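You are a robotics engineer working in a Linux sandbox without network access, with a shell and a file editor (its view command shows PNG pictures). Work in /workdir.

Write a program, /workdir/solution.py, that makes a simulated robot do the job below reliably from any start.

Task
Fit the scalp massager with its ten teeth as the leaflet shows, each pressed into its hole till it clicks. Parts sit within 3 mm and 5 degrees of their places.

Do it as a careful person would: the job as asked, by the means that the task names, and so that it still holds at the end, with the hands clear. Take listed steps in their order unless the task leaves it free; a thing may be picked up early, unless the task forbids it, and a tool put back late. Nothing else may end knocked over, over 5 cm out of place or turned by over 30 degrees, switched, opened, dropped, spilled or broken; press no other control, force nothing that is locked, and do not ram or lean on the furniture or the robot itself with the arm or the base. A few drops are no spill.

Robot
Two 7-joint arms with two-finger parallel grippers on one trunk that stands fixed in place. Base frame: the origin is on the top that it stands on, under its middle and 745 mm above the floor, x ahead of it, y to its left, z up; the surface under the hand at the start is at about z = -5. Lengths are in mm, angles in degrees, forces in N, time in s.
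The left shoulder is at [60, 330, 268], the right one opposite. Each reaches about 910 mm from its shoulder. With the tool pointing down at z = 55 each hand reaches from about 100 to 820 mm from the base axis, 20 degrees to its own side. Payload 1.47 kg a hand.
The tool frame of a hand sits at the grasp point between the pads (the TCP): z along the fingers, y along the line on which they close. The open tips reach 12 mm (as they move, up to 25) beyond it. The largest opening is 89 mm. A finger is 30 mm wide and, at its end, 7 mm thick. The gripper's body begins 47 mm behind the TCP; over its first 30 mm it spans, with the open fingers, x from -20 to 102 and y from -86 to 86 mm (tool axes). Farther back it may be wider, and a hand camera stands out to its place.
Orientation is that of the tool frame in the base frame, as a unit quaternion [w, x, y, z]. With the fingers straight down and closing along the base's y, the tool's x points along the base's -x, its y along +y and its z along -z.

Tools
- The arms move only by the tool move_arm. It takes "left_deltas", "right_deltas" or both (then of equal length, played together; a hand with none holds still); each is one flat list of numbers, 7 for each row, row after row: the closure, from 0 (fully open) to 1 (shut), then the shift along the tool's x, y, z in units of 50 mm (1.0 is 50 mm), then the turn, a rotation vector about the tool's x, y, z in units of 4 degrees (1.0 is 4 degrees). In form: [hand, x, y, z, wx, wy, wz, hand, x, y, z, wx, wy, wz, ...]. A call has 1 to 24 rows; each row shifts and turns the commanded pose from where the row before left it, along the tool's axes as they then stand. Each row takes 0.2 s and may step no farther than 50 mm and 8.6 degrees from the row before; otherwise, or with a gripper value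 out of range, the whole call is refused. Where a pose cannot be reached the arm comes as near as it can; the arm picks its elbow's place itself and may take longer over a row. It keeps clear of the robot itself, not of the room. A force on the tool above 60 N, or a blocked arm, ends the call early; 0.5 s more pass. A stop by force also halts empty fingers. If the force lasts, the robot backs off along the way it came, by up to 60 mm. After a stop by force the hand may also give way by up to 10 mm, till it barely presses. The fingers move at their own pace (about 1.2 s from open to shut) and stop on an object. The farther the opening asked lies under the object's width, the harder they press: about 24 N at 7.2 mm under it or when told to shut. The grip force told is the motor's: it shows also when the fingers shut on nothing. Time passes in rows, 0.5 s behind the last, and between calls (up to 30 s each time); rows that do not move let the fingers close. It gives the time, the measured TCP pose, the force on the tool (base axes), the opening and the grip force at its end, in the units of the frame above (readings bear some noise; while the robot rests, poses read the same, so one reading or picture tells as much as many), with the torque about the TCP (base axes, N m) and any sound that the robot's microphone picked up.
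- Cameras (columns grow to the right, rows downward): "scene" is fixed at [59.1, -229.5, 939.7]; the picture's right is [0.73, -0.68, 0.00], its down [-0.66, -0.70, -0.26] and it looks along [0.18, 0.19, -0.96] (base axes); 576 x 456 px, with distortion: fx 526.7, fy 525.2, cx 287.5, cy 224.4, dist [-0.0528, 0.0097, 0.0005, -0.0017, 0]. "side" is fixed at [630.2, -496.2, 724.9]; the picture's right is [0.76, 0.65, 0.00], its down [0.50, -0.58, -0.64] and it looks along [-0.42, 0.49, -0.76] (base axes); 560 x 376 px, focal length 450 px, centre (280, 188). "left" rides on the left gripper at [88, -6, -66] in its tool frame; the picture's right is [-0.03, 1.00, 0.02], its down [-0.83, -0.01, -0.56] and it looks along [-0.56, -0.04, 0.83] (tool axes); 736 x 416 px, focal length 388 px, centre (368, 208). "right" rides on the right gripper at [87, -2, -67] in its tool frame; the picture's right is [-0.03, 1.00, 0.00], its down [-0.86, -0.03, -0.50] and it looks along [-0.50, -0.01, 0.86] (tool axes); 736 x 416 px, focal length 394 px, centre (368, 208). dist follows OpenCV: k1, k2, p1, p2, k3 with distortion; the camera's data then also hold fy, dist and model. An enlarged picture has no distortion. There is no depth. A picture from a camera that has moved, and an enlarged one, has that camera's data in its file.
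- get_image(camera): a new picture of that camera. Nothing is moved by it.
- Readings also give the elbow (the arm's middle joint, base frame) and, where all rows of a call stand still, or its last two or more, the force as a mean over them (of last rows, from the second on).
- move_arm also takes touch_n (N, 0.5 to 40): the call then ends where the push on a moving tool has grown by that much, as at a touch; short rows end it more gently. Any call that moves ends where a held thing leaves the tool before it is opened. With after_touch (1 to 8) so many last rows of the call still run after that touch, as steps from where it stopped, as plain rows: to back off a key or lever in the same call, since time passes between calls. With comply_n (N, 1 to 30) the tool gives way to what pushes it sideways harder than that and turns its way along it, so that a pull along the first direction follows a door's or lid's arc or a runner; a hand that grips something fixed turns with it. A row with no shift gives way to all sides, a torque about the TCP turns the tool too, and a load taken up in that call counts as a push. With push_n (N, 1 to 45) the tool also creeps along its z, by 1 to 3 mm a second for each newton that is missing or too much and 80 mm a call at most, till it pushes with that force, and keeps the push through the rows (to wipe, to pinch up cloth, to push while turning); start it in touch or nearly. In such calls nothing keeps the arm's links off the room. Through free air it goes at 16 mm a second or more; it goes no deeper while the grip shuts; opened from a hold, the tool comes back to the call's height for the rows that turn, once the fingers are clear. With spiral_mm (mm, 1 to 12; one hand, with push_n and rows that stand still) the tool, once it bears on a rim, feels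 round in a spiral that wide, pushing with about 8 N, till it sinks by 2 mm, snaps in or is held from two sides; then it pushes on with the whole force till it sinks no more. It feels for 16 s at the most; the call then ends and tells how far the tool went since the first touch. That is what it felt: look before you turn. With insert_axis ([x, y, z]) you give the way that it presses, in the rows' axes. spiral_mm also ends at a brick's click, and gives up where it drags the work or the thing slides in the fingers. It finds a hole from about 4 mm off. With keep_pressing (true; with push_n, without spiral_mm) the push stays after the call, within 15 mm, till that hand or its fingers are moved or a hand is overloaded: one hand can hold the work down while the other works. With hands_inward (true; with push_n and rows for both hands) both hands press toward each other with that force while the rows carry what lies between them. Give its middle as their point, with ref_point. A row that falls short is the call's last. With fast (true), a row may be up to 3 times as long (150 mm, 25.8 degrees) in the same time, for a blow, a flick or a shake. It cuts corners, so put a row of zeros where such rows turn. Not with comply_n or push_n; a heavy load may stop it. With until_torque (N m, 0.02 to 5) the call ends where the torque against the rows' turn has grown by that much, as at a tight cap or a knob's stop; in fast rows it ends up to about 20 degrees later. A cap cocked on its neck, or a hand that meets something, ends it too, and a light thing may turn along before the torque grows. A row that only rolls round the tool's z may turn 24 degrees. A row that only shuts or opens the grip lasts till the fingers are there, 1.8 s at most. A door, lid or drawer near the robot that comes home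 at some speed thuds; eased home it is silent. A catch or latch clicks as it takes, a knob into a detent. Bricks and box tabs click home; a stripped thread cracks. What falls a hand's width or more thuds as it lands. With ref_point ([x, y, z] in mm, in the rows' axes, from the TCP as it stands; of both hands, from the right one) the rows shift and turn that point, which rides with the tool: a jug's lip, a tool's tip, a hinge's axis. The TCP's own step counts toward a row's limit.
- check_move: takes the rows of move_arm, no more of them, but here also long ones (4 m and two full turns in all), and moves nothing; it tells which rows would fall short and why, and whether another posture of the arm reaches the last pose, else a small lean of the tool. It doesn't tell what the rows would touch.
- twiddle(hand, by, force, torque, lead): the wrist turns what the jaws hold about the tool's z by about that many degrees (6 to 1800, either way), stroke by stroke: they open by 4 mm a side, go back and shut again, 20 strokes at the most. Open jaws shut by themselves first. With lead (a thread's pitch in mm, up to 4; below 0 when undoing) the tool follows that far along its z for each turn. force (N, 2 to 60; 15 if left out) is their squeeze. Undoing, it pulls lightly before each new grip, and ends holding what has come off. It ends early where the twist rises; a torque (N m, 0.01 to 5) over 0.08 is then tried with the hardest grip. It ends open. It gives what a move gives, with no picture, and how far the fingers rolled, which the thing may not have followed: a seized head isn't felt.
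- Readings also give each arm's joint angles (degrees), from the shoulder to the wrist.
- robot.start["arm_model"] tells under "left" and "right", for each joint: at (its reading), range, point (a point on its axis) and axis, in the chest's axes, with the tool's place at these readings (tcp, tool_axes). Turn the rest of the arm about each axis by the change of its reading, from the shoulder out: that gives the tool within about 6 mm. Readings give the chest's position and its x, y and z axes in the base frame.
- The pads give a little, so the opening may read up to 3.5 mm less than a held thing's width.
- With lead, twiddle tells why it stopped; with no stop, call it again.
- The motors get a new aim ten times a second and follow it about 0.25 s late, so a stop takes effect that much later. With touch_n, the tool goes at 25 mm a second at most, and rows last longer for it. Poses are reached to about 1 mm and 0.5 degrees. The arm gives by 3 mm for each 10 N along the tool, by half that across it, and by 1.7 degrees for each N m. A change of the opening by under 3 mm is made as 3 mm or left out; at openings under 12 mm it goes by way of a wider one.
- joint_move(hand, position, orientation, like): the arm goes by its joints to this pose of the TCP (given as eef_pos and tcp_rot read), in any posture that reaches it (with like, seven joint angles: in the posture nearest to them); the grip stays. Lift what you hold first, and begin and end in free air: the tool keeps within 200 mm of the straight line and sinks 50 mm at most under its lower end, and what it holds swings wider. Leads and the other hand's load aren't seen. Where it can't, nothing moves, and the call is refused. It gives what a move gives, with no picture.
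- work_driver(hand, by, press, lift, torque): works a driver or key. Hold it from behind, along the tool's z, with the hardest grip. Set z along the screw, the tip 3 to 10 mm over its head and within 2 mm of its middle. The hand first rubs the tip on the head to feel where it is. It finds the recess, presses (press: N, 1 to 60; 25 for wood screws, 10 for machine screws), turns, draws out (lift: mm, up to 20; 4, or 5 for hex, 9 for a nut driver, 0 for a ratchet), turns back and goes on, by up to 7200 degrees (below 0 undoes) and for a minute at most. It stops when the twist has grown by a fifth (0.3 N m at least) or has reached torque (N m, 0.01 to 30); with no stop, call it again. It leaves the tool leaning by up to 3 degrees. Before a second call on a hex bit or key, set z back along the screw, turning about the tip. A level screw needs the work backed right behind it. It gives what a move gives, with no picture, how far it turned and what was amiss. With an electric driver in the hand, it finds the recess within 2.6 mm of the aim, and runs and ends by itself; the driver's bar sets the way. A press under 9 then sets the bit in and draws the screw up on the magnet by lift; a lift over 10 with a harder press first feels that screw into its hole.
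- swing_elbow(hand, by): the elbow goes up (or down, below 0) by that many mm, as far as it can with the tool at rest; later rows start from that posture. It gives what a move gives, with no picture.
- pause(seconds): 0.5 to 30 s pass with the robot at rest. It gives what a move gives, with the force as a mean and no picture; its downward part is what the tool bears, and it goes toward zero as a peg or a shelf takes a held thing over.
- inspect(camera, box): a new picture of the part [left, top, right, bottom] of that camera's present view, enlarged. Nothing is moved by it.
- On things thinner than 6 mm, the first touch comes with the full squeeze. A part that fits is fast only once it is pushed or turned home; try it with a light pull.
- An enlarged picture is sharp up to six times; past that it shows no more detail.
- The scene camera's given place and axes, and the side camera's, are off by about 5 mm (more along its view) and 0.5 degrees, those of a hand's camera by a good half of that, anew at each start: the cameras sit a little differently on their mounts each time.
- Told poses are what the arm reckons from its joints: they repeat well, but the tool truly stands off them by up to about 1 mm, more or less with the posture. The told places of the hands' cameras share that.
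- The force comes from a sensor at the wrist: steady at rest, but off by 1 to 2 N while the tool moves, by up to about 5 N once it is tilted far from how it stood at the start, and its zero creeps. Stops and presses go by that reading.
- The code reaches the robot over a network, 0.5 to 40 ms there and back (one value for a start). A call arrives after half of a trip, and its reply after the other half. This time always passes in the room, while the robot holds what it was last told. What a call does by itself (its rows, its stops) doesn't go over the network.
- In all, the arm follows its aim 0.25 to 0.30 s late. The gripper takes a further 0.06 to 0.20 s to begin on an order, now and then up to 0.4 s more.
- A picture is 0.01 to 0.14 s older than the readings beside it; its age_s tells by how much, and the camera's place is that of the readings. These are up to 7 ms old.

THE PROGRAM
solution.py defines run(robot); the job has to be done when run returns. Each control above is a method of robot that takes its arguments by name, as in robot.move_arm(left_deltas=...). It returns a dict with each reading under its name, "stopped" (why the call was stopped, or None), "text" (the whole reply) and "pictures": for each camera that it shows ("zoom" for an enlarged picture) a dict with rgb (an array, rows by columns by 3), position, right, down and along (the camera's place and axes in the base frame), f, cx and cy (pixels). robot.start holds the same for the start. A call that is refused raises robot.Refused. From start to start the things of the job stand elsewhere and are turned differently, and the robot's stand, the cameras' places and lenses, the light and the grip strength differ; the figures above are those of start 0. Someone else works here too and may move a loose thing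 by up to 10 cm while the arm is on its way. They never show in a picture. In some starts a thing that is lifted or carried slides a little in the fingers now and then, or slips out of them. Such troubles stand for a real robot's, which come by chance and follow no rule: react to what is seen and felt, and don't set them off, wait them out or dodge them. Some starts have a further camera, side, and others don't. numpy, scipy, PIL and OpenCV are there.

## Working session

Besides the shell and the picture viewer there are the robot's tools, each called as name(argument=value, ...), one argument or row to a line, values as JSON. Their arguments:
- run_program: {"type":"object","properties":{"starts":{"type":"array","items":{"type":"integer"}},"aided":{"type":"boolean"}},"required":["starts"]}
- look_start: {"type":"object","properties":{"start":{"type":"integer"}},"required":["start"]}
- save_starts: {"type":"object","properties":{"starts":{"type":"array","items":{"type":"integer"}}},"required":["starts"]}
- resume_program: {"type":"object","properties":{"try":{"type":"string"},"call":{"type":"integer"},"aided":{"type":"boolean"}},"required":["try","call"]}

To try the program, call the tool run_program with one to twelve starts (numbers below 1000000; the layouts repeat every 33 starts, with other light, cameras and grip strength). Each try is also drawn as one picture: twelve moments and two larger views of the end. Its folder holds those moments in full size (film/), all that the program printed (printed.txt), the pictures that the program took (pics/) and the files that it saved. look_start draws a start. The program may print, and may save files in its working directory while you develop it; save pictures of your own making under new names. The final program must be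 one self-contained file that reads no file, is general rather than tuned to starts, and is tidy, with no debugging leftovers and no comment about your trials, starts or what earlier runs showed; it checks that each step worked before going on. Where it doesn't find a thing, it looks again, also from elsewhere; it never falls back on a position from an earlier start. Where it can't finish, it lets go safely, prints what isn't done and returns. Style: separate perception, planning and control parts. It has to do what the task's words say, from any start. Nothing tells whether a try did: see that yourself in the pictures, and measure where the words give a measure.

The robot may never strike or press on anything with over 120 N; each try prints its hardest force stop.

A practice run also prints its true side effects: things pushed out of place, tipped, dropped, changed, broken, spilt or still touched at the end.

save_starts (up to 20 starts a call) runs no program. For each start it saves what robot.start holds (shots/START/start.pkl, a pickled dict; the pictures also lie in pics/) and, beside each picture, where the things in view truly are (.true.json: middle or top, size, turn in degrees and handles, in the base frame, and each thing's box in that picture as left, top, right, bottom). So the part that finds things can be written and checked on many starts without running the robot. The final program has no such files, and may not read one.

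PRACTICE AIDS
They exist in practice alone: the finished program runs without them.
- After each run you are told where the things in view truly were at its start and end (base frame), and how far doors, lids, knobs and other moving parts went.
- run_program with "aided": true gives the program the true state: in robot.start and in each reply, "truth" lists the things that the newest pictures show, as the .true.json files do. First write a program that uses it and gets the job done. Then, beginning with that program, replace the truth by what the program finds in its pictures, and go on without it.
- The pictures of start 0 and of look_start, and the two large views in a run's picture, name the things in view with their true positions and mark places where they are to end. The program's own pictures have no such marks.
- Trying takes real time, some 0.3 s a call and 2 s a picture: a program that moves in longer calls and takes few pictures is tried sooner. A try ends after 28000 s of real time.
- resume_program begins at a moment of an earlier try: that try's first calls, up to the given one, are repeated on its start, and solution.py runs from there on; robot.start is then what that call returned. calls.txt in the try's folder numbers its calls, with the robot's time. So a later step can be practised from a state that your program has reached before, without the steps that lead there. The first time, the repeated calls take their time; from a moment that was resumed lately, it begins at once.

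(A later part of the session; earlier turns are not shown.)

```bash
cd /workdir; sed -n 1,430p src/70_job.py
```

```text
# ======================================================================
# Control: moving about and looking round
# ======================================================================

@dataclass
class Load:
    """A tooth in a hand: the pick that took it, and how it sits now in the tool frame."""
    pick: Pick
    held: Tooth
    width: float
    unseen: int = 0     # how many looks in a row have failed to show that


class Workplace:
    """Moves the hands safely and keeps the scene up to date."""

    def __init__(self, robot):
        self.rig = Rig(robot)
        chest = np.array(robot.start["chest position"], float)
        self.arms = {hand: Arm(hand, robot.start["arm_model"][hand], chest) for hand in HANDS}
        self.scene = Scene(plates=[Frame(arm.shoulder * [1, 1, 0]) for arm in self.arms.values()])
        self.planner = Planner(self.arms, self.scene)
        self.load = None
        self.option = None      # the one that is being carried out
        self.shunned = []       # options that went wrong, or are not to be repeated
        self.trails = {hand: self.rig.pose(hand)[None] for hand in HANDS}   # the way each hand came
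        self.rack_views = []    # where the camera stood to look for racks
        self.last_seen = None

    def held(self, hand):
        return self.load.held if self.load and self.load.pick.hand == hand else None

    def carried(self):
        """The tooth in the hand, if any, in the base frame."""
        if self.load is None:
            return []
        held = self.load.held
        return [Tooth(held.kind, self.rig.tool(self.load.pick.hand).carry(held.frame))]

    # ---- moving about

    def body(self, hand):
        """An arm as it stands, as spheres."""
        return self.arms[hand].balls(self.rig.joints(hand)[None], self.rig.opening(hand))

    def keeps_apart(self, hand, sweep):
        """Whether an arm can make this sweep without coming too near the other one."""
        other = self.body(OTHER_HAND[hand])
        return hands_gap(sweep, other) > min(15, hands_gap(self.body(hand), other) - 5)

    def way_back(self, hand):
        """A path from where a hand is back along the way that it came, as far as that is clear."""
        start, trail = self.rig.pose(hand), self.trails[hand][::-1]
        if np.linalg.norm(trail[0, :3] - start[:3]) > 60:
            return start[None]
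        start[3] = trail[0, 3] + wrap(start[3] - trail[0, 3])
        path = np.vstack([line_of_poses(start, trail[0], 5, 1), trail[1:]])
        clear = self.planner.clearance(path, self.rig.opening(hand), self.held(hand))
        return path[:np.argmax(np.append(clear < min(clear[0] - 0.5, 3), True))]

    def routes(self, hand, goal):
        """A few routes to a goal: from here, then (to get out of a nook) from farther and farther back."""
        rig = self.rig
        onward = partial(self.planner.routes, hand, goal=goal, opening=rig.opening(hand), held=self.held(hand))
        yield from itertools.islice(onward(rig.pose(hand), rig.joints(hand)), 3)
        back = self.way_back(hand)
        for count in sorted({min(count, len(back)) for count in (20, 40, 70)} - {1}):
            joints = self.arms[hand].solve(back[count - 1:count])[0][0]
            for route in itertools.islice(onward(back[count - 1], joints), 1):
                yield joined(back[:count], route)

    def travel(self, hand, goal, sink=0.0, right_of_way=2):
        """Go to a pose if a clear route leads there and the arm can sink on from it.

        With a right of way of 1 the other arm makes room; with 2 this one
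        first lets the other one out, should they bar each other's way.
        """
        rig, arm = self.rig, self.arms[hand]
        for index, path in enumerate(self.routes(hand, goal)):
            descent = self.planner.skirting(raised(np.r_[goal[:3], path[-1, 3:]], np.linspace(0, -sink, 4)))
            postures = arm.solve(np.vstack([path[::3], descent, raised(descent[0], sink)]))[0]
            if postures[:-1, 3].max() > max(179, postures[0, 3] + 3):
                continue
            sweep = arm.balls(postures, rig.opening(hand))
            if right_of_way and index == 0:
                self.make_way(OTHER_HAND[hand], sweep)
                if right_of_way == 2 and not self.keeps_apart(hand, sweep):
                    self.make_way(OTHER_HAND[hand], sweep, right_of_way=1)
                    return self.travel(hand, goal, sink, right_of_way=0)
            if not self.keeps_apart(hand, sweep): note("  arms", hand)
            if self.keeps_apart(hand, sweep) and rig.in_reach(hand, np.vstack([path, descent[-1]])):
                self.trails[hand] = joined(self.way_back(hand)[::-1], path)[-70:]
                self.go_along(hand, path)
                if self.planner.posture_holds(hand, rig.joints(hand), descent) < len(descent):
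                    self.restore_posture(hand)
                return True
        return False

    def make_way(self, hand, sweep, right_of_way=0):
        """Park an arm if it stands where the other one is going."""
        rig, arm = self.rig, self.arms[hand]

        def nuisance(pose):
            return intrusion(arm.balls(arm.solve(pose[None])[0], rig.opening(hand)), sweep)[0]

        here = nuisance(rig.pose(hand))
        for place in self.in_turn(self.planner.parking(hand, rig.joints(hand), sweep), 4) if here > 1.6 else ():
            if nuisance(place.pose) < here - 0.6: note("park", hand, here, nuisance(place.pose), place.pose[:4])
            if nuisance(place.pose) < here - 0.6 and self.travel(hand, place.pose, 0, right_of_way):
                break
        if intrusion(self.body(hand), sweep)[0] > max(1.6, nuisance(rig.pose(hand)) + 0.5):
            self.restore_posture(hand)

    def go_along(self, hand, path):
        """Follow a route, stopping to restore the arm's posture wherever it strays too far."""
        rig = self.rig
        while len(path) > 1:
            count = self.planner.posture_holds(hand, rig.joints(hand), path)
            if count < min(len(path), 12):
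                self.restore_posture(hand)
                count = max(self.planner.posture_holds(hand, rig.joints(hand), path), 6)
            rig.follow(hand, path[:count])
            path = path[count - 1:]

    def restore_posture(self, hand):
        """Bring the elbow back up: exactly in free air, else as far as it swings by itself."""
        rig, arm, opening = self.rig, self.arms[hand], self.rig.opening(hand)
        planned, reached = arm.solve(rig.pose(hand)[None])
        postures = np.linspace(rig.joints(hand), planned[0], 12)
        elbows = arm.skeleton(postures)[:, 8]
        if not reached[0] or np.abs(postures[-1] - postures[0]).max() < 4:
            return
        t0, p0 = rig.reading["time"], rig.pose(hand)  # note(
        if (abs(postures[-1, 6] - postures[0, 6]) < 180
                and self.planner.passable(hand, postures, postures[[0, -1]])
                and self.planner.clearance(arm.poses(postures), opening, self.held(hand)).min() > 8
                and self.keeps_apart(hand, arm.balls(postures, opening))):
            with suppress(Setback):
                rig.take_posture(hand, planned[0])
                note("posture", hand, (postures[-1] - postures[0])[0], np.linalg.norm(arm.poses(postures)[:, :3] - p0[:3], axis=1).max(), np.abs(rig.joints(hand) - planned).max(), (rig.pose(hand) - p0)[:3], rig.reading["time"] - t0)
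                return
        if elbows[-1, 2] > elbows[0, 2] + 6:
            rig.raise_elbow(hand, elbows[-1, 2] - elbows[0, 2])
            note("elbow", hand, (postures[-1] - postures[0])[0], np.abs(rig.joints(hand) - planned).max())

    def edge_to(self, hand, goal):
        """Go straight to a pose near by, among the things."""
        start = self.rig.pose(hand)
        start[3] = goal[3] + wrap(start[3] - goal[3])
        path = np.vstack([start, self.planner.skirting(line_of_poses(start, goal, 5, 1)[1:])])
        clear = self.planner.clearance(path, self.rig.opening(hand))
        if clear.min() < min(clear[0], 0) - 1:
            raise Setback(f"something is in the {hand} hand's way")
        self.rig.follow(hand, path, gently=True)

    def edge_over(self, hand, pose):
        """Go to where the hand can sink straight down to a pose."""
        high = raised(pose, 24)
        self.edge_to(hand, high if np.allclose(self.planner.skirting(high), high) else raised(pose, 6))

    def rise(self, hand, height, spacing=10.0):
        pose = self.rig.pose(hand)
        self.rig.shift(hand, (self.planner.skirting(raised(pose, height)) - pose)[:3], spacing)

    def in_turn(self, options, count):
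        """The cheapest options, shunning those like the ones that were tried or went wrong."""
        costs = np.array([option.cost for option in options])
        for mishap in self.shunned if options else ():
            costs += 1.5 * resemblance(options, mishap)
        for _ in range(min(count, len(options))):
            best = int(np.argmin(costs))
            yield options[best]
            costs += 1.5 * resemblance(options, options[best])
            costs[best] = np.inf

    def reach(self, options, hover=0.0):
        """Bring a hand above the best option that can be reached; gives it, or None."""
        option = self.reach_any(options, hover)
        return option or self.reach_any(list(self.unhindered(options)), hover)

    def unhindered(self, options):
        """Those options that keep clear of the other arm where it stands now."""
        for hand in sorted({option.hand for option in options}):
            arm, own = self.arms[hand], [option for option in options if option.hand == hand]
            bodies = arm.balls(arm.solve(np.array([option.pose for option in own]))[0], self.rig.opening(hand))
            yield from (option for option, body in zip(own, bodies) if self.keeps_apart(hand, body[None]))

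    def reach_any(self, options, hover):
        rig = self.rig
        for option in self.in_turn(options, 10):
            hand, goal = option.hand, raised(option.pose, hover)
            note("option", type(option).__name__, hand, option.cost, option.pose, option.opening, getattr(option, "pinch", ""), getattr(option, "upright", ""))
            if option.opening is not None and option.opening < rig.opening(hand):
                rig.set_opening(hand, option.opening)
            self.shunned.append(option)
            self.option = None
            if self.travel(hand, goal, hover):
                self.option = self.shunned.pop()
                if option.opening is not None:
                    rig.set_opening(hand, option.opening)
                return option
        return None

    def aim(self, point, distance, slant, hands=HANDS, unlike=()):
        """Bring a hand's camera to bear on a point; gives the hand, or None."""
        rig = self.rig
        hands = [self.load.pick.hand] if self.load else hands
        option = self.reach([option for hand in hands for option in self.planner.viewpoints(
            hand, rig.joints(hand), rig.mounts[hand], point, distance, slant, self.held(hand), unlike)])
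        return option and option.hand

    def overview(self, point, distance=330):
        """A hand and its whole picture from above a point; both None if out of reach."""
        hand = self.aim(np.r_[point[:2], self.scene.table], distance, 8)
        if hand is None:
            return None, None
        if not self.held(hand):
            self.rig.set_opening(hand, FULL_OPENING)
        return hand, self.rig.picture(hand)

    def fixed_views(self):
        return [self.rig.picture(camera) for camera in self.rig.lenses if camera not in HANDS]

    # ---- the first look

    def survey(self):
        """Find the massager, the leaflet, the racks and the loose teeth."""
        rig, scene = self.rig, self.scene
        views = {camera: rig.view(camera, picture, True)
                 for camera, picture in rig.robot.start["pictures"].items()}
        for attempt in range(4):
            score, frame = max((spot_massager(view, scene, (320, 0), 640, 5)
                                for view in views.values()), key=lambda found: found[0])
            scene.massager = Massager(frame)
            scene.work = Frame.flat(*frame.origin, frame.yaw if frame.yaw < 0 else frame.yaw - 180)
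            figures, scene.leaflet = spot_leaflet(list(views.values()), scene)
            note("first", score, frame.origin, figures)
            if score > 0.45 and figures > 0.4:
                break
            self.step_aside(attempt)
            views = {camera: rig.picture(camera) for camera in views}
        else:
            raise Setback("the massager and its leaflet are not in sight")
        self.persist(lambda: self.find_massager(measure=True))
        self.persist(self.find_racks)
        if len(scene.racks) == 2:
            left, right = sorted((rack.frame.origin for rack in scene.racks), key=lambda at: -at[1])
            scene.work = Frame.flat(*scene.massager.frame.origin, bearing(right - left))

    def persist(self, step, attempts=4):
        """Try a step again after setbacks; the last setback is passed on."""
        for _ in range(attempts - 1):
            try:
                return step()
            except Setback as setback:
                print(f"Trying again: {setback}.")
        return step()

    def step_aside(self, attempt):
        """Draw both hands back high over the table, to see past them and from elsewhere."""
        for hand, arm in self.arms.items():
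            start = self.rig.pose(hand)
            high = raised(start, max(370 - start[2], 0))
            swing = arm.side * (20 if attempt % 2 else -20)
            there = arm.shoulder + 280 * heading(arm.azimuth(start) + swing)
            back = np.r_[there[:2], high[2], high[3] + swing, high[4:]]
            path = np.vstack([line_of_poses(start, high, 10, 3), line_of_poses(high, back, 10, 3)])
            if self.rig.in_reach(hand, path):
                self.rig.follow(hand, path)

    # ---- the massager

    def find_massager(self, measure=False):
        """Find the massager from above; measure also takes its height and size."""
        scene, massager = self.scene, self.scene.massager
        last = massager.frame
        for offset in ((-15, 0, 0), (-90, 60, 0), (60, -60, 0)):
            hand, view = self.overview(last.out(offset), 270)
            if view is None:
                continue
            _, massager.frame = spot_massager(view, scene, last.origin, 300, 2.5)
            free = freedoms(3 * LEVEL, [2 * UP], 0.04 * measure)
            fit = fit_holder([view], massager, free, self.carried(), starts=400)
            note("massager", fit.frame.origin, fit.frame.yaw, fit.frame.scale, fit.parts)
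            massager.frame = fit.frame
            if fit.support > 0.4 and (not measure or self.measure_massager(hand)):
                scene.mat = spot_mat(view, scene)
                return
        massager.frame = last
        raise Setback("the massager was not found")

    def measure_massager(self, hand):
        """Take the table's height and the size of all parts from two close views."""
        scene, massager = self.scene, self.scene.massager
        head, views = massager.frame.out([-46, 0, 0]), []
        for _ in range(2):
            if self.aim(head, 180, 20, [hand], [view.camera.origin for view in views]) is None:
                return False
            views.append(self.rig.close_up(hand, massager.corners()[0], 8))
        free = freedoms(2 * LEVEL, [0.7 * UP], 0.02)
        massager.frame = fit_holder(views[:1], massager, free, starts=400).frame
        along_sight = np.r_[0.03 * (massager.frame.origin - views[0].camera.origin), 0, 0, 0, 0.03]
        fit = fit_holder(views, massager, np.vstack([0.25 * free, along_sight]), starts=400)
        note("measured", fit.frame.origin, fit.frame.yaw, fit.frame.scale, fit.parts)
        if min(fit.parts[1::2]) < 0.25:
            return False
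        massager.frame, scene.scale = fit.frame, fit.frame.scale
        scene.table = fit.frame.origin[2] - (MASSAGER_HEIGHT + MAT_HEIGHT) * scene.scale
        return True

    def sight_holder(self, hand, holder, hole, slack=2.0):
        """Measure a holder round one hole from where the hand is; False if it is not there."""
        points = np.vstack([holder.mouth(hole), holder.seated(hole, "short").below_top(0)])
        view = self.rig.close_up(hand, points, 24)
        if view is None:
            return False
        others = self.carried() + self.scene.loose
        turn = pivots(Tooth("short", holder.frame), holder.mouth(hole), [0.5 * slack * UP])
        fit = fit_holder([view], holder, np.vstack([freedoms([*slack * LEVEL, 0.6 * UP]), turn]), others)
        note("sight", hole, fit.frame.out(holder.holes[hole]), fit.frame.out(holder.holes[hole]) - holder.mouth(hole), fit.parts, fit.count)
        if fit.support < 0.42 or fit.count < 40:
            return False
        holder.frame = fit.frame
        return True

    def expect_holder(self, hand, holder, hole):
        if not self.sight_holder(hand, holder, hole):
            self.refind(holder)
            raise Setback("the hole is not where it was")

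    # ---- racks and loose teeth

    def find_racks(self):
        """Look for racks until two are known: where the fixed cameras hint, then beside the mat."""
        scene, work = self.scene, self.scene.massager.frame
        hints = [frame.origin for view in self.fixed_views()
                 for frame in spot_racks(view, scene, work.origin, 400, 4)]
        hints += list(work.out([(x, y, 0) for y in (0, 100, -100) for x in (-210, 210)]))
        for hint in hints:
            if len(scene.racks) < 2 and not self.near_rack(hint, 130):
                self.find_rack(hint)

    def near_rack(self, point, distance):
        return any(np.linalg.norm((rack.frame.origin - point)[:2]) < distance for rack in self.scene.racks)

    def find_rack(self, hint):
        scene = self.scene
        hand = self.aim(hint, 260, 28, unlike=self.rack_views[-3:])
        if hand is None:
            return
        self.rack_views.append(self.rig.camera(hand).origin)
        if not self.held(hand):
            self.rig.set_opening(hand, FULL_OPENING)
        for frame in spot_racks(self.rig.picture(hand), scene, hint, 240, 2):
            if len(scene.racks) < 2 and not self.near_rack(frame.origin, 70):
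                view = self.rig.close_up(hand, frame.out(corners(((-65, -40, -19), (65, 40, 30)))), 10)
                rack = view and identify_rack(view, frame, self.carried())
                scene.racks += [rack] if rack else []

    def missing(self, kind):
        """How many teeth of a kind are not accounted for."""
        needed = sum(len(holes) for step_kind, holes in LEAFLET_STEPS if step_kind == kind)
        return needed - sum(tooth.kind == kind for tooth in self.scene.teeth() + self.carried())

    def search(self, kind, hole):
        """Look ever farther round for any teeth of a kind that are not accounted for."""
        scene = self.scene
        if self.missing(kind) > 0 and len(scene.racks) < 2:
            self.find_racks()
        racks = sorted(scene.racks, key=lambda rack: len(rack.filled))
        holders = [rack.frame.origin for rack in racks] + [scene.massager.mouth(hole)]
        recent = [] if self.last_seen is None else [self.last_seen]
        table = sorted(scene.work.out(np.column_stack(grid(np.arange(-420, 421, 140), (-150, 80), [0]))),
                       key=lambda place: np.linalg.norm(place - (recent + holders)[0]))
        for places in (recent, holders, table):
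            self.find_loose_teeth(kind, places)
            for place in places if places is not table else ():
                if self.missing(kind) > 0:
                    self.find_stray_tooth(kind, place, hole)
        if self.missing(kind) > 0: raise SystemExit("DEV missing " + kind)  # note(

    def look_round(self, point, distance):
        """Aim a camera at a point from three sides in turn; yields the hand each time."""
        places = []
        for _ in range(3):
            hand = self.aim(point, distance, 28, unlike=places)
            if hand:
                self.rig.set_opening(hand, FULL_OPENING)
                places.append(self.rig.camera(hand).origin)
                yield hand

    def find_stray_tooth(self, kind, place, hole):
        """Look for a tooth that stands, leans or has dropped into a hole."""
        rig, scene = self.rig, self.scene
        centre = np.r_[place[:2], scene.table + 25]
        views = [rig.picture(hand) for hand in self.look_round(centre, 230)]
        note("stray", kind, centre, dump(scene))
        rough = views and locate_stray_tooth(views, scene, spot_stray_teeth(views, scene, centre, kind), 0.4)
        note("  rough", rough and (rough.middle, bearing(rough.frame.axis), rough.frame.axis[2]))
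        if not rough:
            return
        views = [rig.close_up(hand, rough.balls()[:, :3], 16) for hand in self.look_round(rough.middle, 190)]
        tooth = locate_stray_tooth(list(filter(None, views)), scene,
                                   variants(scene, kind, rough.middle, rough.frame.axis), 0.52)
        note("  found", tooth and (tooth.middle, bearing(tooth.frame.axis), tooth.frame.axis[2]))
        if tooth is None or self.is_known(tooth):
            return
        seats = [(rack, slot) for rack in scene.racks for slot in rack.holes] + [(scene.massager, hole)]
        for holder, seat in seats:
            if seat not in holder.filled and np.linalg.norm(holder.seated(seat, kind).middle - tooth.middle) < 4.5:
                holder.filled[seat] = kind
                return
        lying = scene.lying(kind, tooth.middle, bearing(tooth.frame.axis))
        scene.loose.append(lying if tooth.flat and np.linalg.norm(lying.middle - tooth.middle) < 3 else tooth)

    def is_known(self, tooth):
        return any(np.linalg.norm(other.middle - tooth.middle) < 8 for other in self.scene.teeth())

    def find_loose_teeth(self, kind, places):
        """Look down on one place after another for teeth that lie flat, until none is missing."""
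        for place in places:
            hand, view = self.overview(place) if self.missing(kind) > 0 else (None, None)
            for guess in spot_loose_teeth(view, self.scene, place, kind) if view else ():
                if self.missing(kind) > 0:
                    self.confirm_loose_tooth(hand, guess)

    def confirm_loose_tooth(self, hand, guess):
        """Add a lying tooth to the scene if a close-up bears it out; gives it, or None."""
        view = None if self.is_known(guess) else self.rig.close_up(hand, guess.balls()[:, :3], 18)
        fit = view and fit_lying_tooth(view, guess, 2.5, self.scene.teeth())
```

```bash
cd /workdir; sed -n 431,850p src/70_job.py
```

```text
        note("confirm", fit and (Tooth(guess.kind, fit.frame).middle, bearing(fit.frame.axis), fit.support, fit.count))
        if not fit or fit.support <= 0.62 or fit.count <= 80:
            return None
        self.scene.loose.append(Tooth(guess.kind, fit.frame))
        return self.scene.loose[-1]

    def refind(self, holder):
        """Look again for a holder that is not where or as it was."""
        if holder is self.scene.massager:
            self.find_massager()
            return
        self.scene.racks.remove(holder)
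        self.find_rack(holder.frame.origin)
        if len(self.scene.racks) < 2:
            self.find_racks()


# ======================================================================
# Control: the job
# ======================================================================

TOUCH_FORCE = 2.5
PRESS_FORCE = 52.0
CHECK_FORCE = 18.0
HEIGHT_DOUBT = 3.8
MOVES_PER_TOOTH = 24
SETBACKS_PER_TOOTH = 10
# (distance, direction) from where a hole is seen; direction 0 leads away from the camera.
HOLE_SEARCH = [(0, 0), (0.6, 0), (1.6, 0), (1.4, 180), (1.3, 90), (1.3, 270), (2.8, 0), (2.6, 180)]


def hole_name(hole):
    return f"hole {hole[1]} of the {hole[0]} row"


class Job(Workplace):
    """Takes the teeth one by one, stands each in its hole and presses it home."""

    def __init__(self, robot):
        super().__init__(robot)
        self.clicked = set()
        self.pressed = []
        self.may_drag = True

    def work(self):
        """Follow the leaflet; a tooth that cannot be fitted ends the work, to keep the order."""
        self.survey()
        for kind, holes in LEAFLET_STEPS:
            for hole in holes:
                self.fit(kind, hole)

    def fit(self, kind, hole):
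        """Fit one hole, trying again after setbacks."""
        setbacks = 0
        for _ in range(MOVES_PER_TOOTH):
            try:
                if hole not in self.scene.massager.filled:
                    self.advance(kind, hole)
                if hole in self.scene.massager.filled:
                    self.press(hole)
                    self.shunned.clear()
                    return
            except Setback as setback:
                print(f"At {hole_name(hole)}: {setback}.")
                self.shunned += [self.option] if self.option else []
                setbacks += 1
                if setbacks == SETBACKS_PER_TOOTH:
                    break
        raise Setback(f"{hole_name(hole)} could not be fitted")

    def finish(self):
        """Put down what is still held, take the hands away and tell what is left undone."""
        for step in (self.let_go, *(partial(self.withdraw, hand) for hand in HANDS)):
            try:
                self.persist(step, 2)
            except Setback as setback:
                print(f"While clearing up: {setback}.")
        undone = [f"{kind} tooth in {hole_name(hole)}" for kind, holes in LEAFLET_STEPS
                  for hole in holes if hole not in self.clicked]
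        print("Not done: " + "; ".join(undone) if undone else "All ten teeth have clicked home.")

    def let_go(self):
        self.check_load()
        if self.load:
            self.put_aside(next(hole for hole in Massager.holes if hole not in self.scene.massager.filled))

    def withdraw(self, hand):
        """Take a hand up and away from the work."""
        pose = self.rig.pose(hand)
        if self.scene.leaflet and pose[2] < 180:
            work = np.array([[*self.scene.massager.frame.origin, 50]])
            if not self.travel(hand, raised(pose, 200 - pose[2])):
                self.reach(self.planner.parking(hand, self.rig.joints(hand), work))

    def advance(self, kind, hole):
        """Bring a tooth one move nearer to standing in its hole."""
        massager = self.scene.massager
        self.check_load()
        if self.load is None:
            self.search(kind, hole)
            if hole not in massager.filled:
                self.take(kind, hole)
        load = self.load
        if load and not (load.held.kind == kind and load.pick.upright and self.stand_in(massager, hole)):
            self.put_aside(hole)

    # ---- taking a tooth

    def take(self, kind, hole):
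        """Take a tooth of that kind, or else make room for taking one."""
        scene = self.scene
        placing = partial(self.planner.insertion_cost, holder=scene.massager, hole=hole)
        racked = [tooth for rack in scene.racks for tooth in rack.teeth() if tooth.kind == kind]
        option = self.reach(self.loose_options(kind, placing), 38)
        if option is None and racked:
            option = self.reach(self.planner.standing_picks(racked, placing), 38)
        if option is None:
            note("stuck", dump(scene))
            raise Setback(f"no {kind} tooth is in reach")
        if isinstance(option, Nudge):
            self.nudge(option)
        elif isinstance(option, Drag):
            self.drag(option)
        elif option.tooth in scene.loose:
            self.take_loose(option)
        else:
            rack, slot = self.grip_in_rack(option)
            del rack.filled[slot]
            self.lift()

    def loose_options(self, kind, placing):
        """Picks of the loose teeth of a kind; if those are poor, ways to make room too."""
        planner, teeth = self.planner, [tooth for tooth in self.scene.loose if tooth.kind == kind]
        options = [pick for tooth in teeth for pick in (
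            planner.standing_picks([tooth], placing) if tooth.erect else planner.lying_picks(tooth, placing))]
        remedies = [(planner.nudges, 2.5), *[(planner.drags, 6.0)] * self.may_drag, (planner.clearings, 12.0)]
        for remedy, poor in remedies:
            if min([np.inf] + [option.cost for option in options]) + len(self.shunned) > REGRASP_COST + poor:
                options += [option for tooth in teeth if tooth.flat for option in remedy(tooth)]
        return options

    def grip_in_rack(self, pick):
        """Grip a tooth that stands in a rack; gives the rack and the slot."""
        rig, hand = self.rig, pick.hand
        rack, slot = next((rack, slot) for rack in self.scene.racks for slot in rack.filled
                          if np.allclose(rack.seated(slot).middle, pick.tooth.middle))
        if self.sight_holder(hand, rack, slot):
            tooth = rack.seated(slot)
            pick.pose = pick.pose + np.r_[tooth.middle - pick.tooth.middle, 0, 0, 0]
            pick.tooth = tooth
            self.edge_to(hand, raised(pick.pose, 22))
            blocked = rig.lower(hand, pick.pose, 2 * TOUCH_FORCE, 4)
            if not blocked and self.grip(pick, 2 * TOOTH_RADIUS * self.scene.scale):
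                return rack, slot
            rig.shift(hand, 36 * UP)
        self.refind(rack)
        raise Setback("the tooth in the rack is not where it was")

    def drag(self, drag):
        """Draw a rack aside by one of its teeth; once only, so that it stays near its place."""
        rig, hand = self.rig, drag.hand
        rack, slot = self.grip_in_rack(drag)
        self.load, self.may_drag = None, False
        rig.shift(hand, drag.stroke, 2.5, touch_n=8)
        rack.frame = Frame((rig.pose(hand) - drag.pose)[:3] * [1, 1, 0]).carry(rack.frame)
        note("dragged", (rig.pose(hand) - drag.pose)[:3], rig.force(hand))
        rig.set_opening(hand, drag.opening)
        rig.shift(hand, 38 * UP)
        if not self.sight_holder(hand, rack, slot, 5):
            self.refind(rack)

    def sight_loose(self, option):
        """Measure a loose tooth from near by, and move the option's pose along with it."""
        scene, old = self.scene, option.tooth
        scene.loose.remove(old)
        self.last_seen = old.middle
        view = self.rig.close_up(option.hand, old.balls()[:, :3], 14)
        fit = view and (fit_lying_tooth(view, old, 2.0, scene.teeth()) if old.flat
                        else fit_stray_tooth(view, scene, old, 1.5))
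        note("lying", fit and (Tooth(old.kind, fit.frame).middle, bearing(fit.frame.axis), fit.support, fit.count))
        if not fit or fit.support < 0.5:
            raise Setback("the loose tooth is not where it was")
        option.tooth = Tooth(old.kind, fit.frame)
        if fit.frame.axis @ old.frame.axis < 0.95:
            scene.loose.append(option.tooth)
            raise Setback("the loose tooth points another way")
        turn = rotation(UP * old.flat * wrap(bearing(fit.frame.axis) - bearing(old.frame.axis)))
        option.pose = pose_of(Frame(option.tooth.middle, turn).carry(Frame(-old.middle)).carry(
            frame_of(option.pose)))

    def touch_down(self, hand, pose):
        """Sink onto what should be met at a pose; gives how far above it the hand stopped."""
        self.edge_over(hand, pose)
        self.rig.lower(hand, raised(pose, 4), 2 * TOUCH_FORCE, 3)
        self.rig.feel_down(hand, raised(pose, -4.5), pose[2] + 1, TOUCH_FORCE, 0.6)
        note("touch", self.rig.pose(hand)[2] - pose[2], self.rig.force(hand))
        return self.rig.pose(hand)[2] - pose[2]

    def nudge(self, nudge):
        """Roll or shove a lying tooth along with the shut finger tips."""
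        self.sight_loose(nudge)
        rig, hand, tooth = self.rig, nudge.hand, nudge.tooth
        if abs(self.touch_down(hand, nudge.pose)) < HEIGHT_DOUBT:
            rig.shift(hand, nudge.lift * UP)
            rig.shift(hand, nudge.stroke, 3, touch_n=8)
            note("nudged", nudge.lift, (rig.pose(hand) - nudge.pose)[:3], nudge.stroke, rig.force(hand))
        middle = tooth.middle + nudge.follows * (rig.pose(hand) - nudge.pose)[:3]
        rig.shift(hand, 8 * UP)
        rig.shift(hand, (nudge.pose - rig.pose(hand))[:3] * [1, 1, 0])
        self.rise(hand, 32)
        seen = self.confirm_loose_tooth(hand, self.scene.lying(tooth.kind, middle, bearing(tooth.frame.axis)))
        if seen is None or np.linalg.norm(seen.middle - tooth.middle) < 2.5:
            self.shunned.append(nudge)

    def take_loose(self, pick):
        """Take a loose tooth; if it lies flat, the fingers first feel for the ground."""
        rig, hand = self.rig, pick.hand
        self.sight_loose(pick)
        endwise = abs(pick.held.frame.axis[1]) > 0.7
        width = pick.tooth.length if endwise else 2 * TOOTH_RADIUS * self.scene.scale
        if pick.tooth.flat:
            offset = self.touch_down(hand, pick.pose)
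            arrived = offset < HEIGHT_DOUBT
            pick.tooth.frame = Frame(min(offset, 0) * UP).carry(pick.tooth.frame)
            growth = max(tip_reach(width) - tip_reach(pick.opening), 0)
            rig.shift(hand, (1.0 - growth * rig.tool(hand).axis[2]) * UP)
        else:
            self.edge_over(hand, pick.pose)
            rig.lower(hand, pick.pose, 2 * TOUCH_FORCE, 2)
            arrived = rig.pose(hand)[2] - pick.pose[2] < HEIGHT_DOUBT
        if arrived and self.grip(pick, width):
            self.lift()
            return
        self.rise(hand, 40)
        raise Setback("the fingers did not get the loose tooth")

    def grip(self, pick, width):
        """Shut the fingers; they open again unless they hold something of that width."""
        rig, hand = self.rig, pick.hand
        rig.set_opening(hand, 0)
        note("grip", rig.opening(hand), width, rig.force(hand), (rig.pose(hand) - pick.pose)[:3])
        if abs(rig.opening(hand) + PAD_GIVE - width) > 2.5:
            rig.set_opening(hand, pick.opening)
            return False
        pick.pose = rig.pose(hand)
        self.load = Load(pick, pick.held, rig.opening(hand))
        return True

    def lift(self):
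        self.rise(self.load.pick.hand, 24, 6)
        self.check_load()

    def load_lost(self):
        return self.load is not None and self.rig.opening(self.load.pick.hand) < 0.6 * self.load.width

    def check_load(self):
        """Make sure that the tooth is still between the fingers."""
        if self.load_lost():
            self.last_seen, self.load = self.carried()[0].middle, None
            raise Setback("the tooth slipped out of the fingers")

    def measure_load(self):
        """See how the tooth sits in the fingers now."""
        self.check_load()
        load, hand = self.load, self.load.pick.hand
        view = self.rig.close_up(hand, self.carried()[0].balls()[:, :3], 11)
        fit = fit_held_tooth(view, load.held, load.pick.pinch)
        frame = view.tool.relative(fit.frame)
        note("held", frame.origin, frame.origin - load.held.frame.origin, turn_between(load.held.frame.axis, frame.axis), fit.support, fit.count)
        load.unseen += 1
        if fit.support > 0.62:
            swing = np.linalg.norm(turn_between(load.held.frame.axis, frame.axis))
            load.held, load.unseen = Tooth(load.held.kind, frame), 0
            if swing > 6:
                raise Setback("the tooth has swung in the fingers")
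        elif load.unseen > 3:
            load.pick.upright = False
            raise Setback("the tooth does not show clearly in the fingers")

    # ---- putting it down

    def stand_in(self, holder, hole):
        """Stand the held tooth in a hole and let go; False if no pose allows it."""
        rig, hand = self.rig, self.load.pick.hand
        tallest = max([0] + [TOOTH_LENGTH[kind] - PEG_LENGTH for kind in holder.filled.values()])
        option = self.reach(self.planner.options(
            hand, rig.joints(hand), *self.planner.insertions(self.load.held, holder, hole)),
            (tallest + FREE_DEPTH) * self.scene.scale + 22)
        if option is None:
            return False

        def above(height):
            return upright_poses(self.load.held, holder.mouth(hole) + height * UP, option.pose[3])[0]

        clicks, peg = rig.clicks, PEG_LENGTH * self.scene.scale
        rims = []       # how deep the peg seemed to be when it met the rim
        self.measure_load()
        self.expect_holder(hand, holder, hole)
        for aside, direction in HOLE_SEARCH:
            self.edge_to(hand, above(13))
            self.measure_load()
            self.expect_holder(hand, holder, hole)
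            if rims and rims[0] < 0.4:      # a hole that is higher than it seemed is also nearer
                direction += 180
            mouth = above(0) + np.r_[aside * heading(option.pose[3] + direction), 0, 0, 0]
            self.edge_to(hand, raised(mouth, 3))
            rig.feel_down(hand, raised(mouth, -peg - 4), mouth[2] - 5.5, TOUCH_FORCE + 1)
            depth = mouth[2] - rig.pose(hand)[2]
            note("depth", depth, (rig.pose(hand) - mouth)[:2])
            if self.load_lost():
                rig.shift(hand, 40 * UP)
            self.check_load()
            if max([2.0] + rims) + 2.5 < depth < peg + 2.5:
                rig.set_opening(hand, RELEASE_OPENING)
                holder.filled[hole], self.load = self.load.held.kind, None
                if holder is self.scene.massager and rig.clicks > clicks:
                    self.clicked.add(hole)
                rig.shift(hand, 40 * UP)
                return True
            rims.append(min(depth, 4.0))
            rig.shift(hand, (depth + 4) * UP)
        self.load.pick.upright = False
        raise Setback("the peg did not find its hole")

    def put_aside(self, hole):
        """Stand the held tooth in a rack, away from loose teeth, or else lay it on the table."""
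        slots = [(rack, slot) for rack in self.scene.racks for slot in rack.holes if slot not in rack.filled
                 and all(np.linalg.norm(tooth.middle - rack.mouth(slot)) > ELBOW_ROOM
                         for tooth in self.scene.loose)]
        if not (self.load.pick.upright and any(self.stand_in(*slot) for slot in slots)):
            self.lay_down(hole)

    def lay_down(self, hole):
        """Lay the held tooth on the table, where it can be taken at a slant."""
        rig, load, hand = self.rig, self.load, self.load.pick.hand
        lean = rotation(-load.pick.pose[3] * UP) @ np.r_[load.pick.pose[4:], 0]
        axis = rotation(lean) @ FINGERS_DOWN @ load.held.frame.axis
        opening = load.width + 12
        for share in (1.0, 0.8, 0.6, 0.3, 0.0):
            levelled = lean + share * turn_between(axis, heading(bearing(axis + [0.3, 0, 0] * axis[2:])))
            option = self.reach(self.planner.resting_places(
                hand, rig.joints(hand), load.held, levelled, opening, self.scene.massager, hole), 25)
            if option:
                break
        else:
            option = self.reach([Option(0, hand, load.pick.pose)], 25)      # back where it came from
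        if option is None:
            raise Setback("there is no place to lay the tooth down")
        self.check_load()
        self.shunned.append(option)     # if the tooth has to be laid down again, then elsewhere
        rig.lower(hand, raised(option.pose, 8), TOUCH_FORCE + 1, 3)
        rig.feel_down(hand, raised(option.pose, -4), option.pose[2] + 2, TOUCH_FORCE, 0.7)
        rig.shift(hand, 0.6 * UP)
        tooth = self.carried()[0]
        rig.set_opening(hand, opening)
        self.load = None
        self.rise(hand, 40)
        self.confirm_loose_tooth(hand, self.scene.lying(tooth.kind, tooth.middle, bearing(tooth.frame.axis)))
        self.last_seen = tooth.middle

    # ---- pressing it home

    def press(self, hole):
        """Press on a standing tooth with the shut finger tips until it clicks."""
        rig, massager = self.rig, self.scene.massager
        tooth = massager.seated(hole)
        option = self.reach([option for hand in HANDS
                             for option in self.planner.presses(hand, rig.joints(hand), tooth)], 28)
        if option is None:
            if hole in self.clicked:
                return
            self.refind(massager)
            raise Setback("the tooth's top is out of reach")
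        hand = option.hand
        self.expect_holder(hand, massager, hole)
        top = option.pose + np.r_[massager.seated(hole).middle - tooth.middle, 0, 0, 0]
        self.edge_to(hand, raised(top, 12))
        rest, clicks = rig.force(hand), rig.clicks
        touched = rig.feel_down(hand, raised(top, -4), top[2] + 5, TOUCH_FORCE)
        note("top", touched, (rig.pose(hand) - top)[:3])
        found = touched and rig.pose(hand)[2] - top[2] < 6
        if found:
            self.push(hand, top, rest, clicks, CHECK_FORCE if hole in self.clicked else PRESS_FORCE)
            self.pressed.append(hole)
        rig.shift(hand, 28 * UP)
        if not found:
            del massager.filled[hole]
            self.refind(massager)
            raise Setback("the tooth does not stand in its hole")
        if rig.clicks > clicks:
            self.clicked.add(hole)
        elif hole not in self.clicked and self.pressed.count(hole) < 3:
            raise Setback("the tooth did not click")

    def push(self, hand, top, rest, clicks, full):
        """Push down in steps, against the arm's sideways give, until a click or the full force."""
        rig, pushed = self.rig, np.zeros(3)
        for _ in range(24):
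            force = rig.force(hand) - rest
            note("  F", force, rig.pose(hand)[:3] - top[:3], rig.clicks - clicks)
            if rig.clicks > clicks or force[2] > full - 3 or rig.pose(hand)[2] < top[2] - 6:
                break
            depth = min(2.5, 0.3 * (full - force[2]))
            drift = rig.pose(hand)[:2] - top[:2] - 0.15 * force[:2]
            step = np.r_[pushed[:2] * depth / (4 - pushed[2]) - 0.6 * drift, -depth]
            rig.shift(hand, step)
            pushed += step
        rig.shift(hand, -pushed, 4)


def run(robot):
    job = Job(robot)
    try:
        job.work()
    except Setback as setback:
        print(f"Giving up: {setback}.")
    finally:
        job.finish()
```

```bash
cd /workdir; sed -n 315,460p src/50_plan.py
```

```text
        return (bend.max() <= max(176, bend[0], bend[-1]) + 1
                and twist.max() <= max(165, twist[0], twist[-1]) + 1
                and np.all(np.abs(np.diff(postures, axis=0))[:, [0, 6]] < [22, 60])
                and self.overhang(hand, links).max() <= max(0, at_start, min(at_goal, 12)) + 3
                and self.distance(links[:, 8:17]).min() > 55)

    def posture_cost(self, hand, poses):
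        """How near the arm comes to its joints' ends, the robot's body and the room."""
        arm = self.arms[hand]
        joints, reached = arm.solve(poses)
        strain = np.array([
            excess(np.abs(joints[:, 0]), 110, 165), excess(np.abs(joints[:, 1]), 70, 110),
            excess(joints[:, 3], 155, 177), excess(joints[:, 3], 135, 25),
            excess(np.abs(joints[:, 4]), 60, 150), excess(joints[:, 5], 130, 170),
            excess(joints[:, 5], 25, 2), excess(np.abs(joints[:, 6]), 128, 174)])
        skeleton = arm.skeleton(joints)
        links = skeleton[:, 8:17]
        other = np.linalg.norm(links - next(a for a in self.arms.values() if a is not arm).shoulder, axis=-1)
        mast = np.linalg.norm(links[:, :, None] - self.MAST[:, :3], axis=-1) - self.MAST[:, 3]
        crowding = np.array([excess(self.distance(links).min(1), 110, 62),
                             excess(self.overhang(hand, skeleton), -110, 0),
                             excess(mast.min((1, 2)), 120, 65),
                             excess(other.min(1), 380, 150), excess(other.min(1), 190, 162)])
        costs = np.vstack([strain, crowding])
        return np.where(reached & (costs.max(0) <= 1), 1.5 * costs.sum(0), np.inf)

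    def approach_cost(self, poses, opening, without=None, least=1.0):
        """Cost of the crowding that the hand meets on its way straight down to poses."""
        clear = np.where(np.abs(self.skirting(poses) - poses).max(1) < 1, np.inf, 0)
        for height in (0, 8, 20, 45):
            open_ = clear >= least
            if open_.any():
                clear[open_] = np.minimum(clear[open_], self.clearance(
                    self.skirting(raised(poses[open_], height)), opening, without=without))
        return np.where(clear >= least, 2 * excess(clear, 5, 0) + 0.3 * excess(clear, 20, 0), np.inf)

    def with_posture(self, hand, poses, cost):
        cost = np.array(cost, float)
        possible = np.isfinite(cost)
        if possible.any():
            cost[possible] += self.posture_cost(hand, poses[possible])
        return cost

    def options(self, hand, joints, poses, cost, opening=None):
        """The poses that can be reached, with the cost of the posture and the wrist's turn."""
        cost = self.with_posture(hand, poses, cost)
        poses, cost = poses[np.isfinite(cost)], cost[np.isfinite(cost)]
        if len(poses):
            cost += np.abs(self.arms[hand].solve(poses)[0] - joints)[:, [0, 6]].sum(1) / 400
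        return [Option(c, hand, pose, opening) for c, pose in zip(cost, poses)]

    # ---- looking and making way

    def viewpoints(self, hand, joints, mount, point, distance, slant, held=None, unlike=()):
        """Poses that show a point at about that distance and slant, unlike some camera places."""
        yaw, tilt, row, reach = grid(self.YAWS, (-15, 0, 15, 30), (-0.25, -0.05), (1.0, 1.25))
        sight = unit(np.c_[0 * row, row, 1 + 0 * row]) @ mount.axes.T
        poses = poses_at(point, mount.origin + sight * (distance * reach)[:, None], yaw, tilted(tilt))
        back = -(pose_axes(poses) @ sight[..., None])[..., 0]
        cost = ((np.degrees(np.arccos(np.minimum(back[:, 2], 1))) - slant) / 14) ** 2 + 3 * (reach - 1) - row
        for place in unlike:
            cost += 4 * excess(np.linalg.norm(back - unit(place - point), axis=1), 0.65, 0)
        line = point + back[:, None] * np.linspace(40, distance, 8)[:, None]
        gap = np.linalg.norm(line[:, :, None] - self.body[:, :3], axis=-1) - self.body[:, 3]
        cost += excess(gap.min((1, 2)), 70, 0)
        cost[self.clearance(poses, FULL_OPENING, held) < 15] = np.inf
        return self.options(hand, joints, poses, cost)

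    def parking(self, hand, joints, sweep):
        """Poses high beside the work, away from where the other arm moves."""
        arm = self.arms[hand]
        azimuth, radius, wrist, height = grid(arm.side * np.arange(-60, 151, 10), (260, 320, 380, 430, 470),
                                              (-120, -60, 0, 60, 120), (240, 320, 390))
        points = arm.shoulder * [1, 1, 0] + heading(azimuth) * radius[:, None] + np.outer(height, UP)
        poses = poses_at(points, np.zeros(3), azimuth + arm.side * (wrist + 180), np.zeros(3))
        cost = intrusion(arm.balls(arm.solve(poses)[0], FULL_OPENING), sweep)
        cost[self.clearance(poses, FULL_OPENING) < 15] = np.inf
        return self.options(hand, joints, poses, cost)

    def routes(self, hand, start, joints, goal, opening, held):
        """Clear paths (arrays of poses): up, across and down, the shortest first.

        The way across is straight, or bends more or less round the arm's own column.
        """
        arm = self.arms[hand]
        start = arm.unwound(start, joints[6])
        goal = arm.unwound(self.skirting(goal), arm.solve(goal[None])[0][0, 6])
        ends = np.minimum(self.clearance(np.array([start, goal]), opening, held) - 1.5, 6)
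        lowest, end_postures = min(start[2], goal[2]), arm.solve(np.array([start, goal]))[0]
        ways = sorted(itertools.product((0, 30, 60, 100, 150, 220, 300), (0, 1, 70, -70, 150)),
                      key=lambda way: way[0] + 1.5 * abs(way[1]))
        for rise, bulge in ways if ends[1] > 0 else ():
            first, last = (raised(end, max(lowest + rise - end[2], 0)) for end in (start, goal))
            across = line_of_poses(first, last, 8, 3, 2 + abs(bulge) // 4)
            if bulge:
                across[:, :2] = arc(arm.shoulder, first, last, bulge, len(across))
            legs = [self.skirting(leg) for leg in (
                line_of_poses(start, first, 10, 3), across, line_of_poses(last, goal, 10, 3))]
            if all(self.clearance(leg, opening, held).min() >= least
                   for leg, least in zip(legs, (ends[0], 16 if held else 11, ends[1]))):
                postures, reached = arm.solve(np.vstack([across[:-1:3], across[-1]]))
                postures[::-1, 6] = np.unwrap(postures[::-1, 6], period=360)
                if reached[1:-1].all() and self.passable(hand, postures, end_postures):
                    yield np.vstack([start] + [leg[1:] for leg in legs])

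    # ---- taking and placing

    def insertions(self, held, holder, hole):
        """Poses with the held tooth in a hole, as deep as it goes freely, and their cost."""
        poses = upright_poses(held, holder.mouth(hole) - FREE_DEPTH * self.scene.scale * UP,
                              self.YAWS + holder.frame.yaw)
        return poses, self.approach_cost(poses, RELEASE_OPENING, least=0.6)

    def insertion_cost(self, held, holder, hole):
        """The cost of the best insertion for each hand."""
        poses, cost = self.insertions(held, holder, hole)
        return {hand: self.with_posture(hand, poses, cost).min() for hand in self.arms}

    def standing_picks(self, teeth, placing):
        """Ways to take one of the standing teeth, which are all of one kind.

        placing(held) gives the cost of what follows, for each hand.
        """
        picks, tip = [], tip_reach(2 * TOOTH_RADIUS)
        for tilts in ((0,), (-12, 12), (-24, 24), (-35, 35)):
            for tilt, (depth, penalty), offset in itertools.product(
                    tilts, ((14, 0.0), (9.5, 0.8)), (0, -5, 5)):
                pinch = np.array([offset, 0, tip - 3])
                grips = [poses_at(tooth.below_top(depth - 3), pinch, self.YAWS, tilted(tilt))
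                         for tooth in teeth]
                held = Tooth(teeth[0].kind, frame_of(grips[0][0]).relative(teeth[0].frame))
                sequel = placing(held)
                if np.isinf(min(sequel.values())):
                    continue
                crowding = np.concatenate([self.approach_cost(poses, PICK_OPENING, tooth, 2.0)
                                           for poses, tooth in zip(grips, teeth)])
                for hand in self.arms:
                    extra = sequel[hand] + penalty + abs(tilt) / 20 + abs(offset) / 25
                    costs = self.with_posture(hand, np.vstack(grips), crowding + extra)
                    picks += [Pick(cost, hand, pose, PICK_OPENING, teeth[i // len(self.YAWS)], pinch)
                              for i, (cost, pose) in enumerate(zip(costs, np.vstack(grips)))
                              if np.isfinite(cost)]
            if picks and min(pick.cost for pick in picks) < 1.5 + abs(tilts[0]) / 20:
                break
        return picks
```

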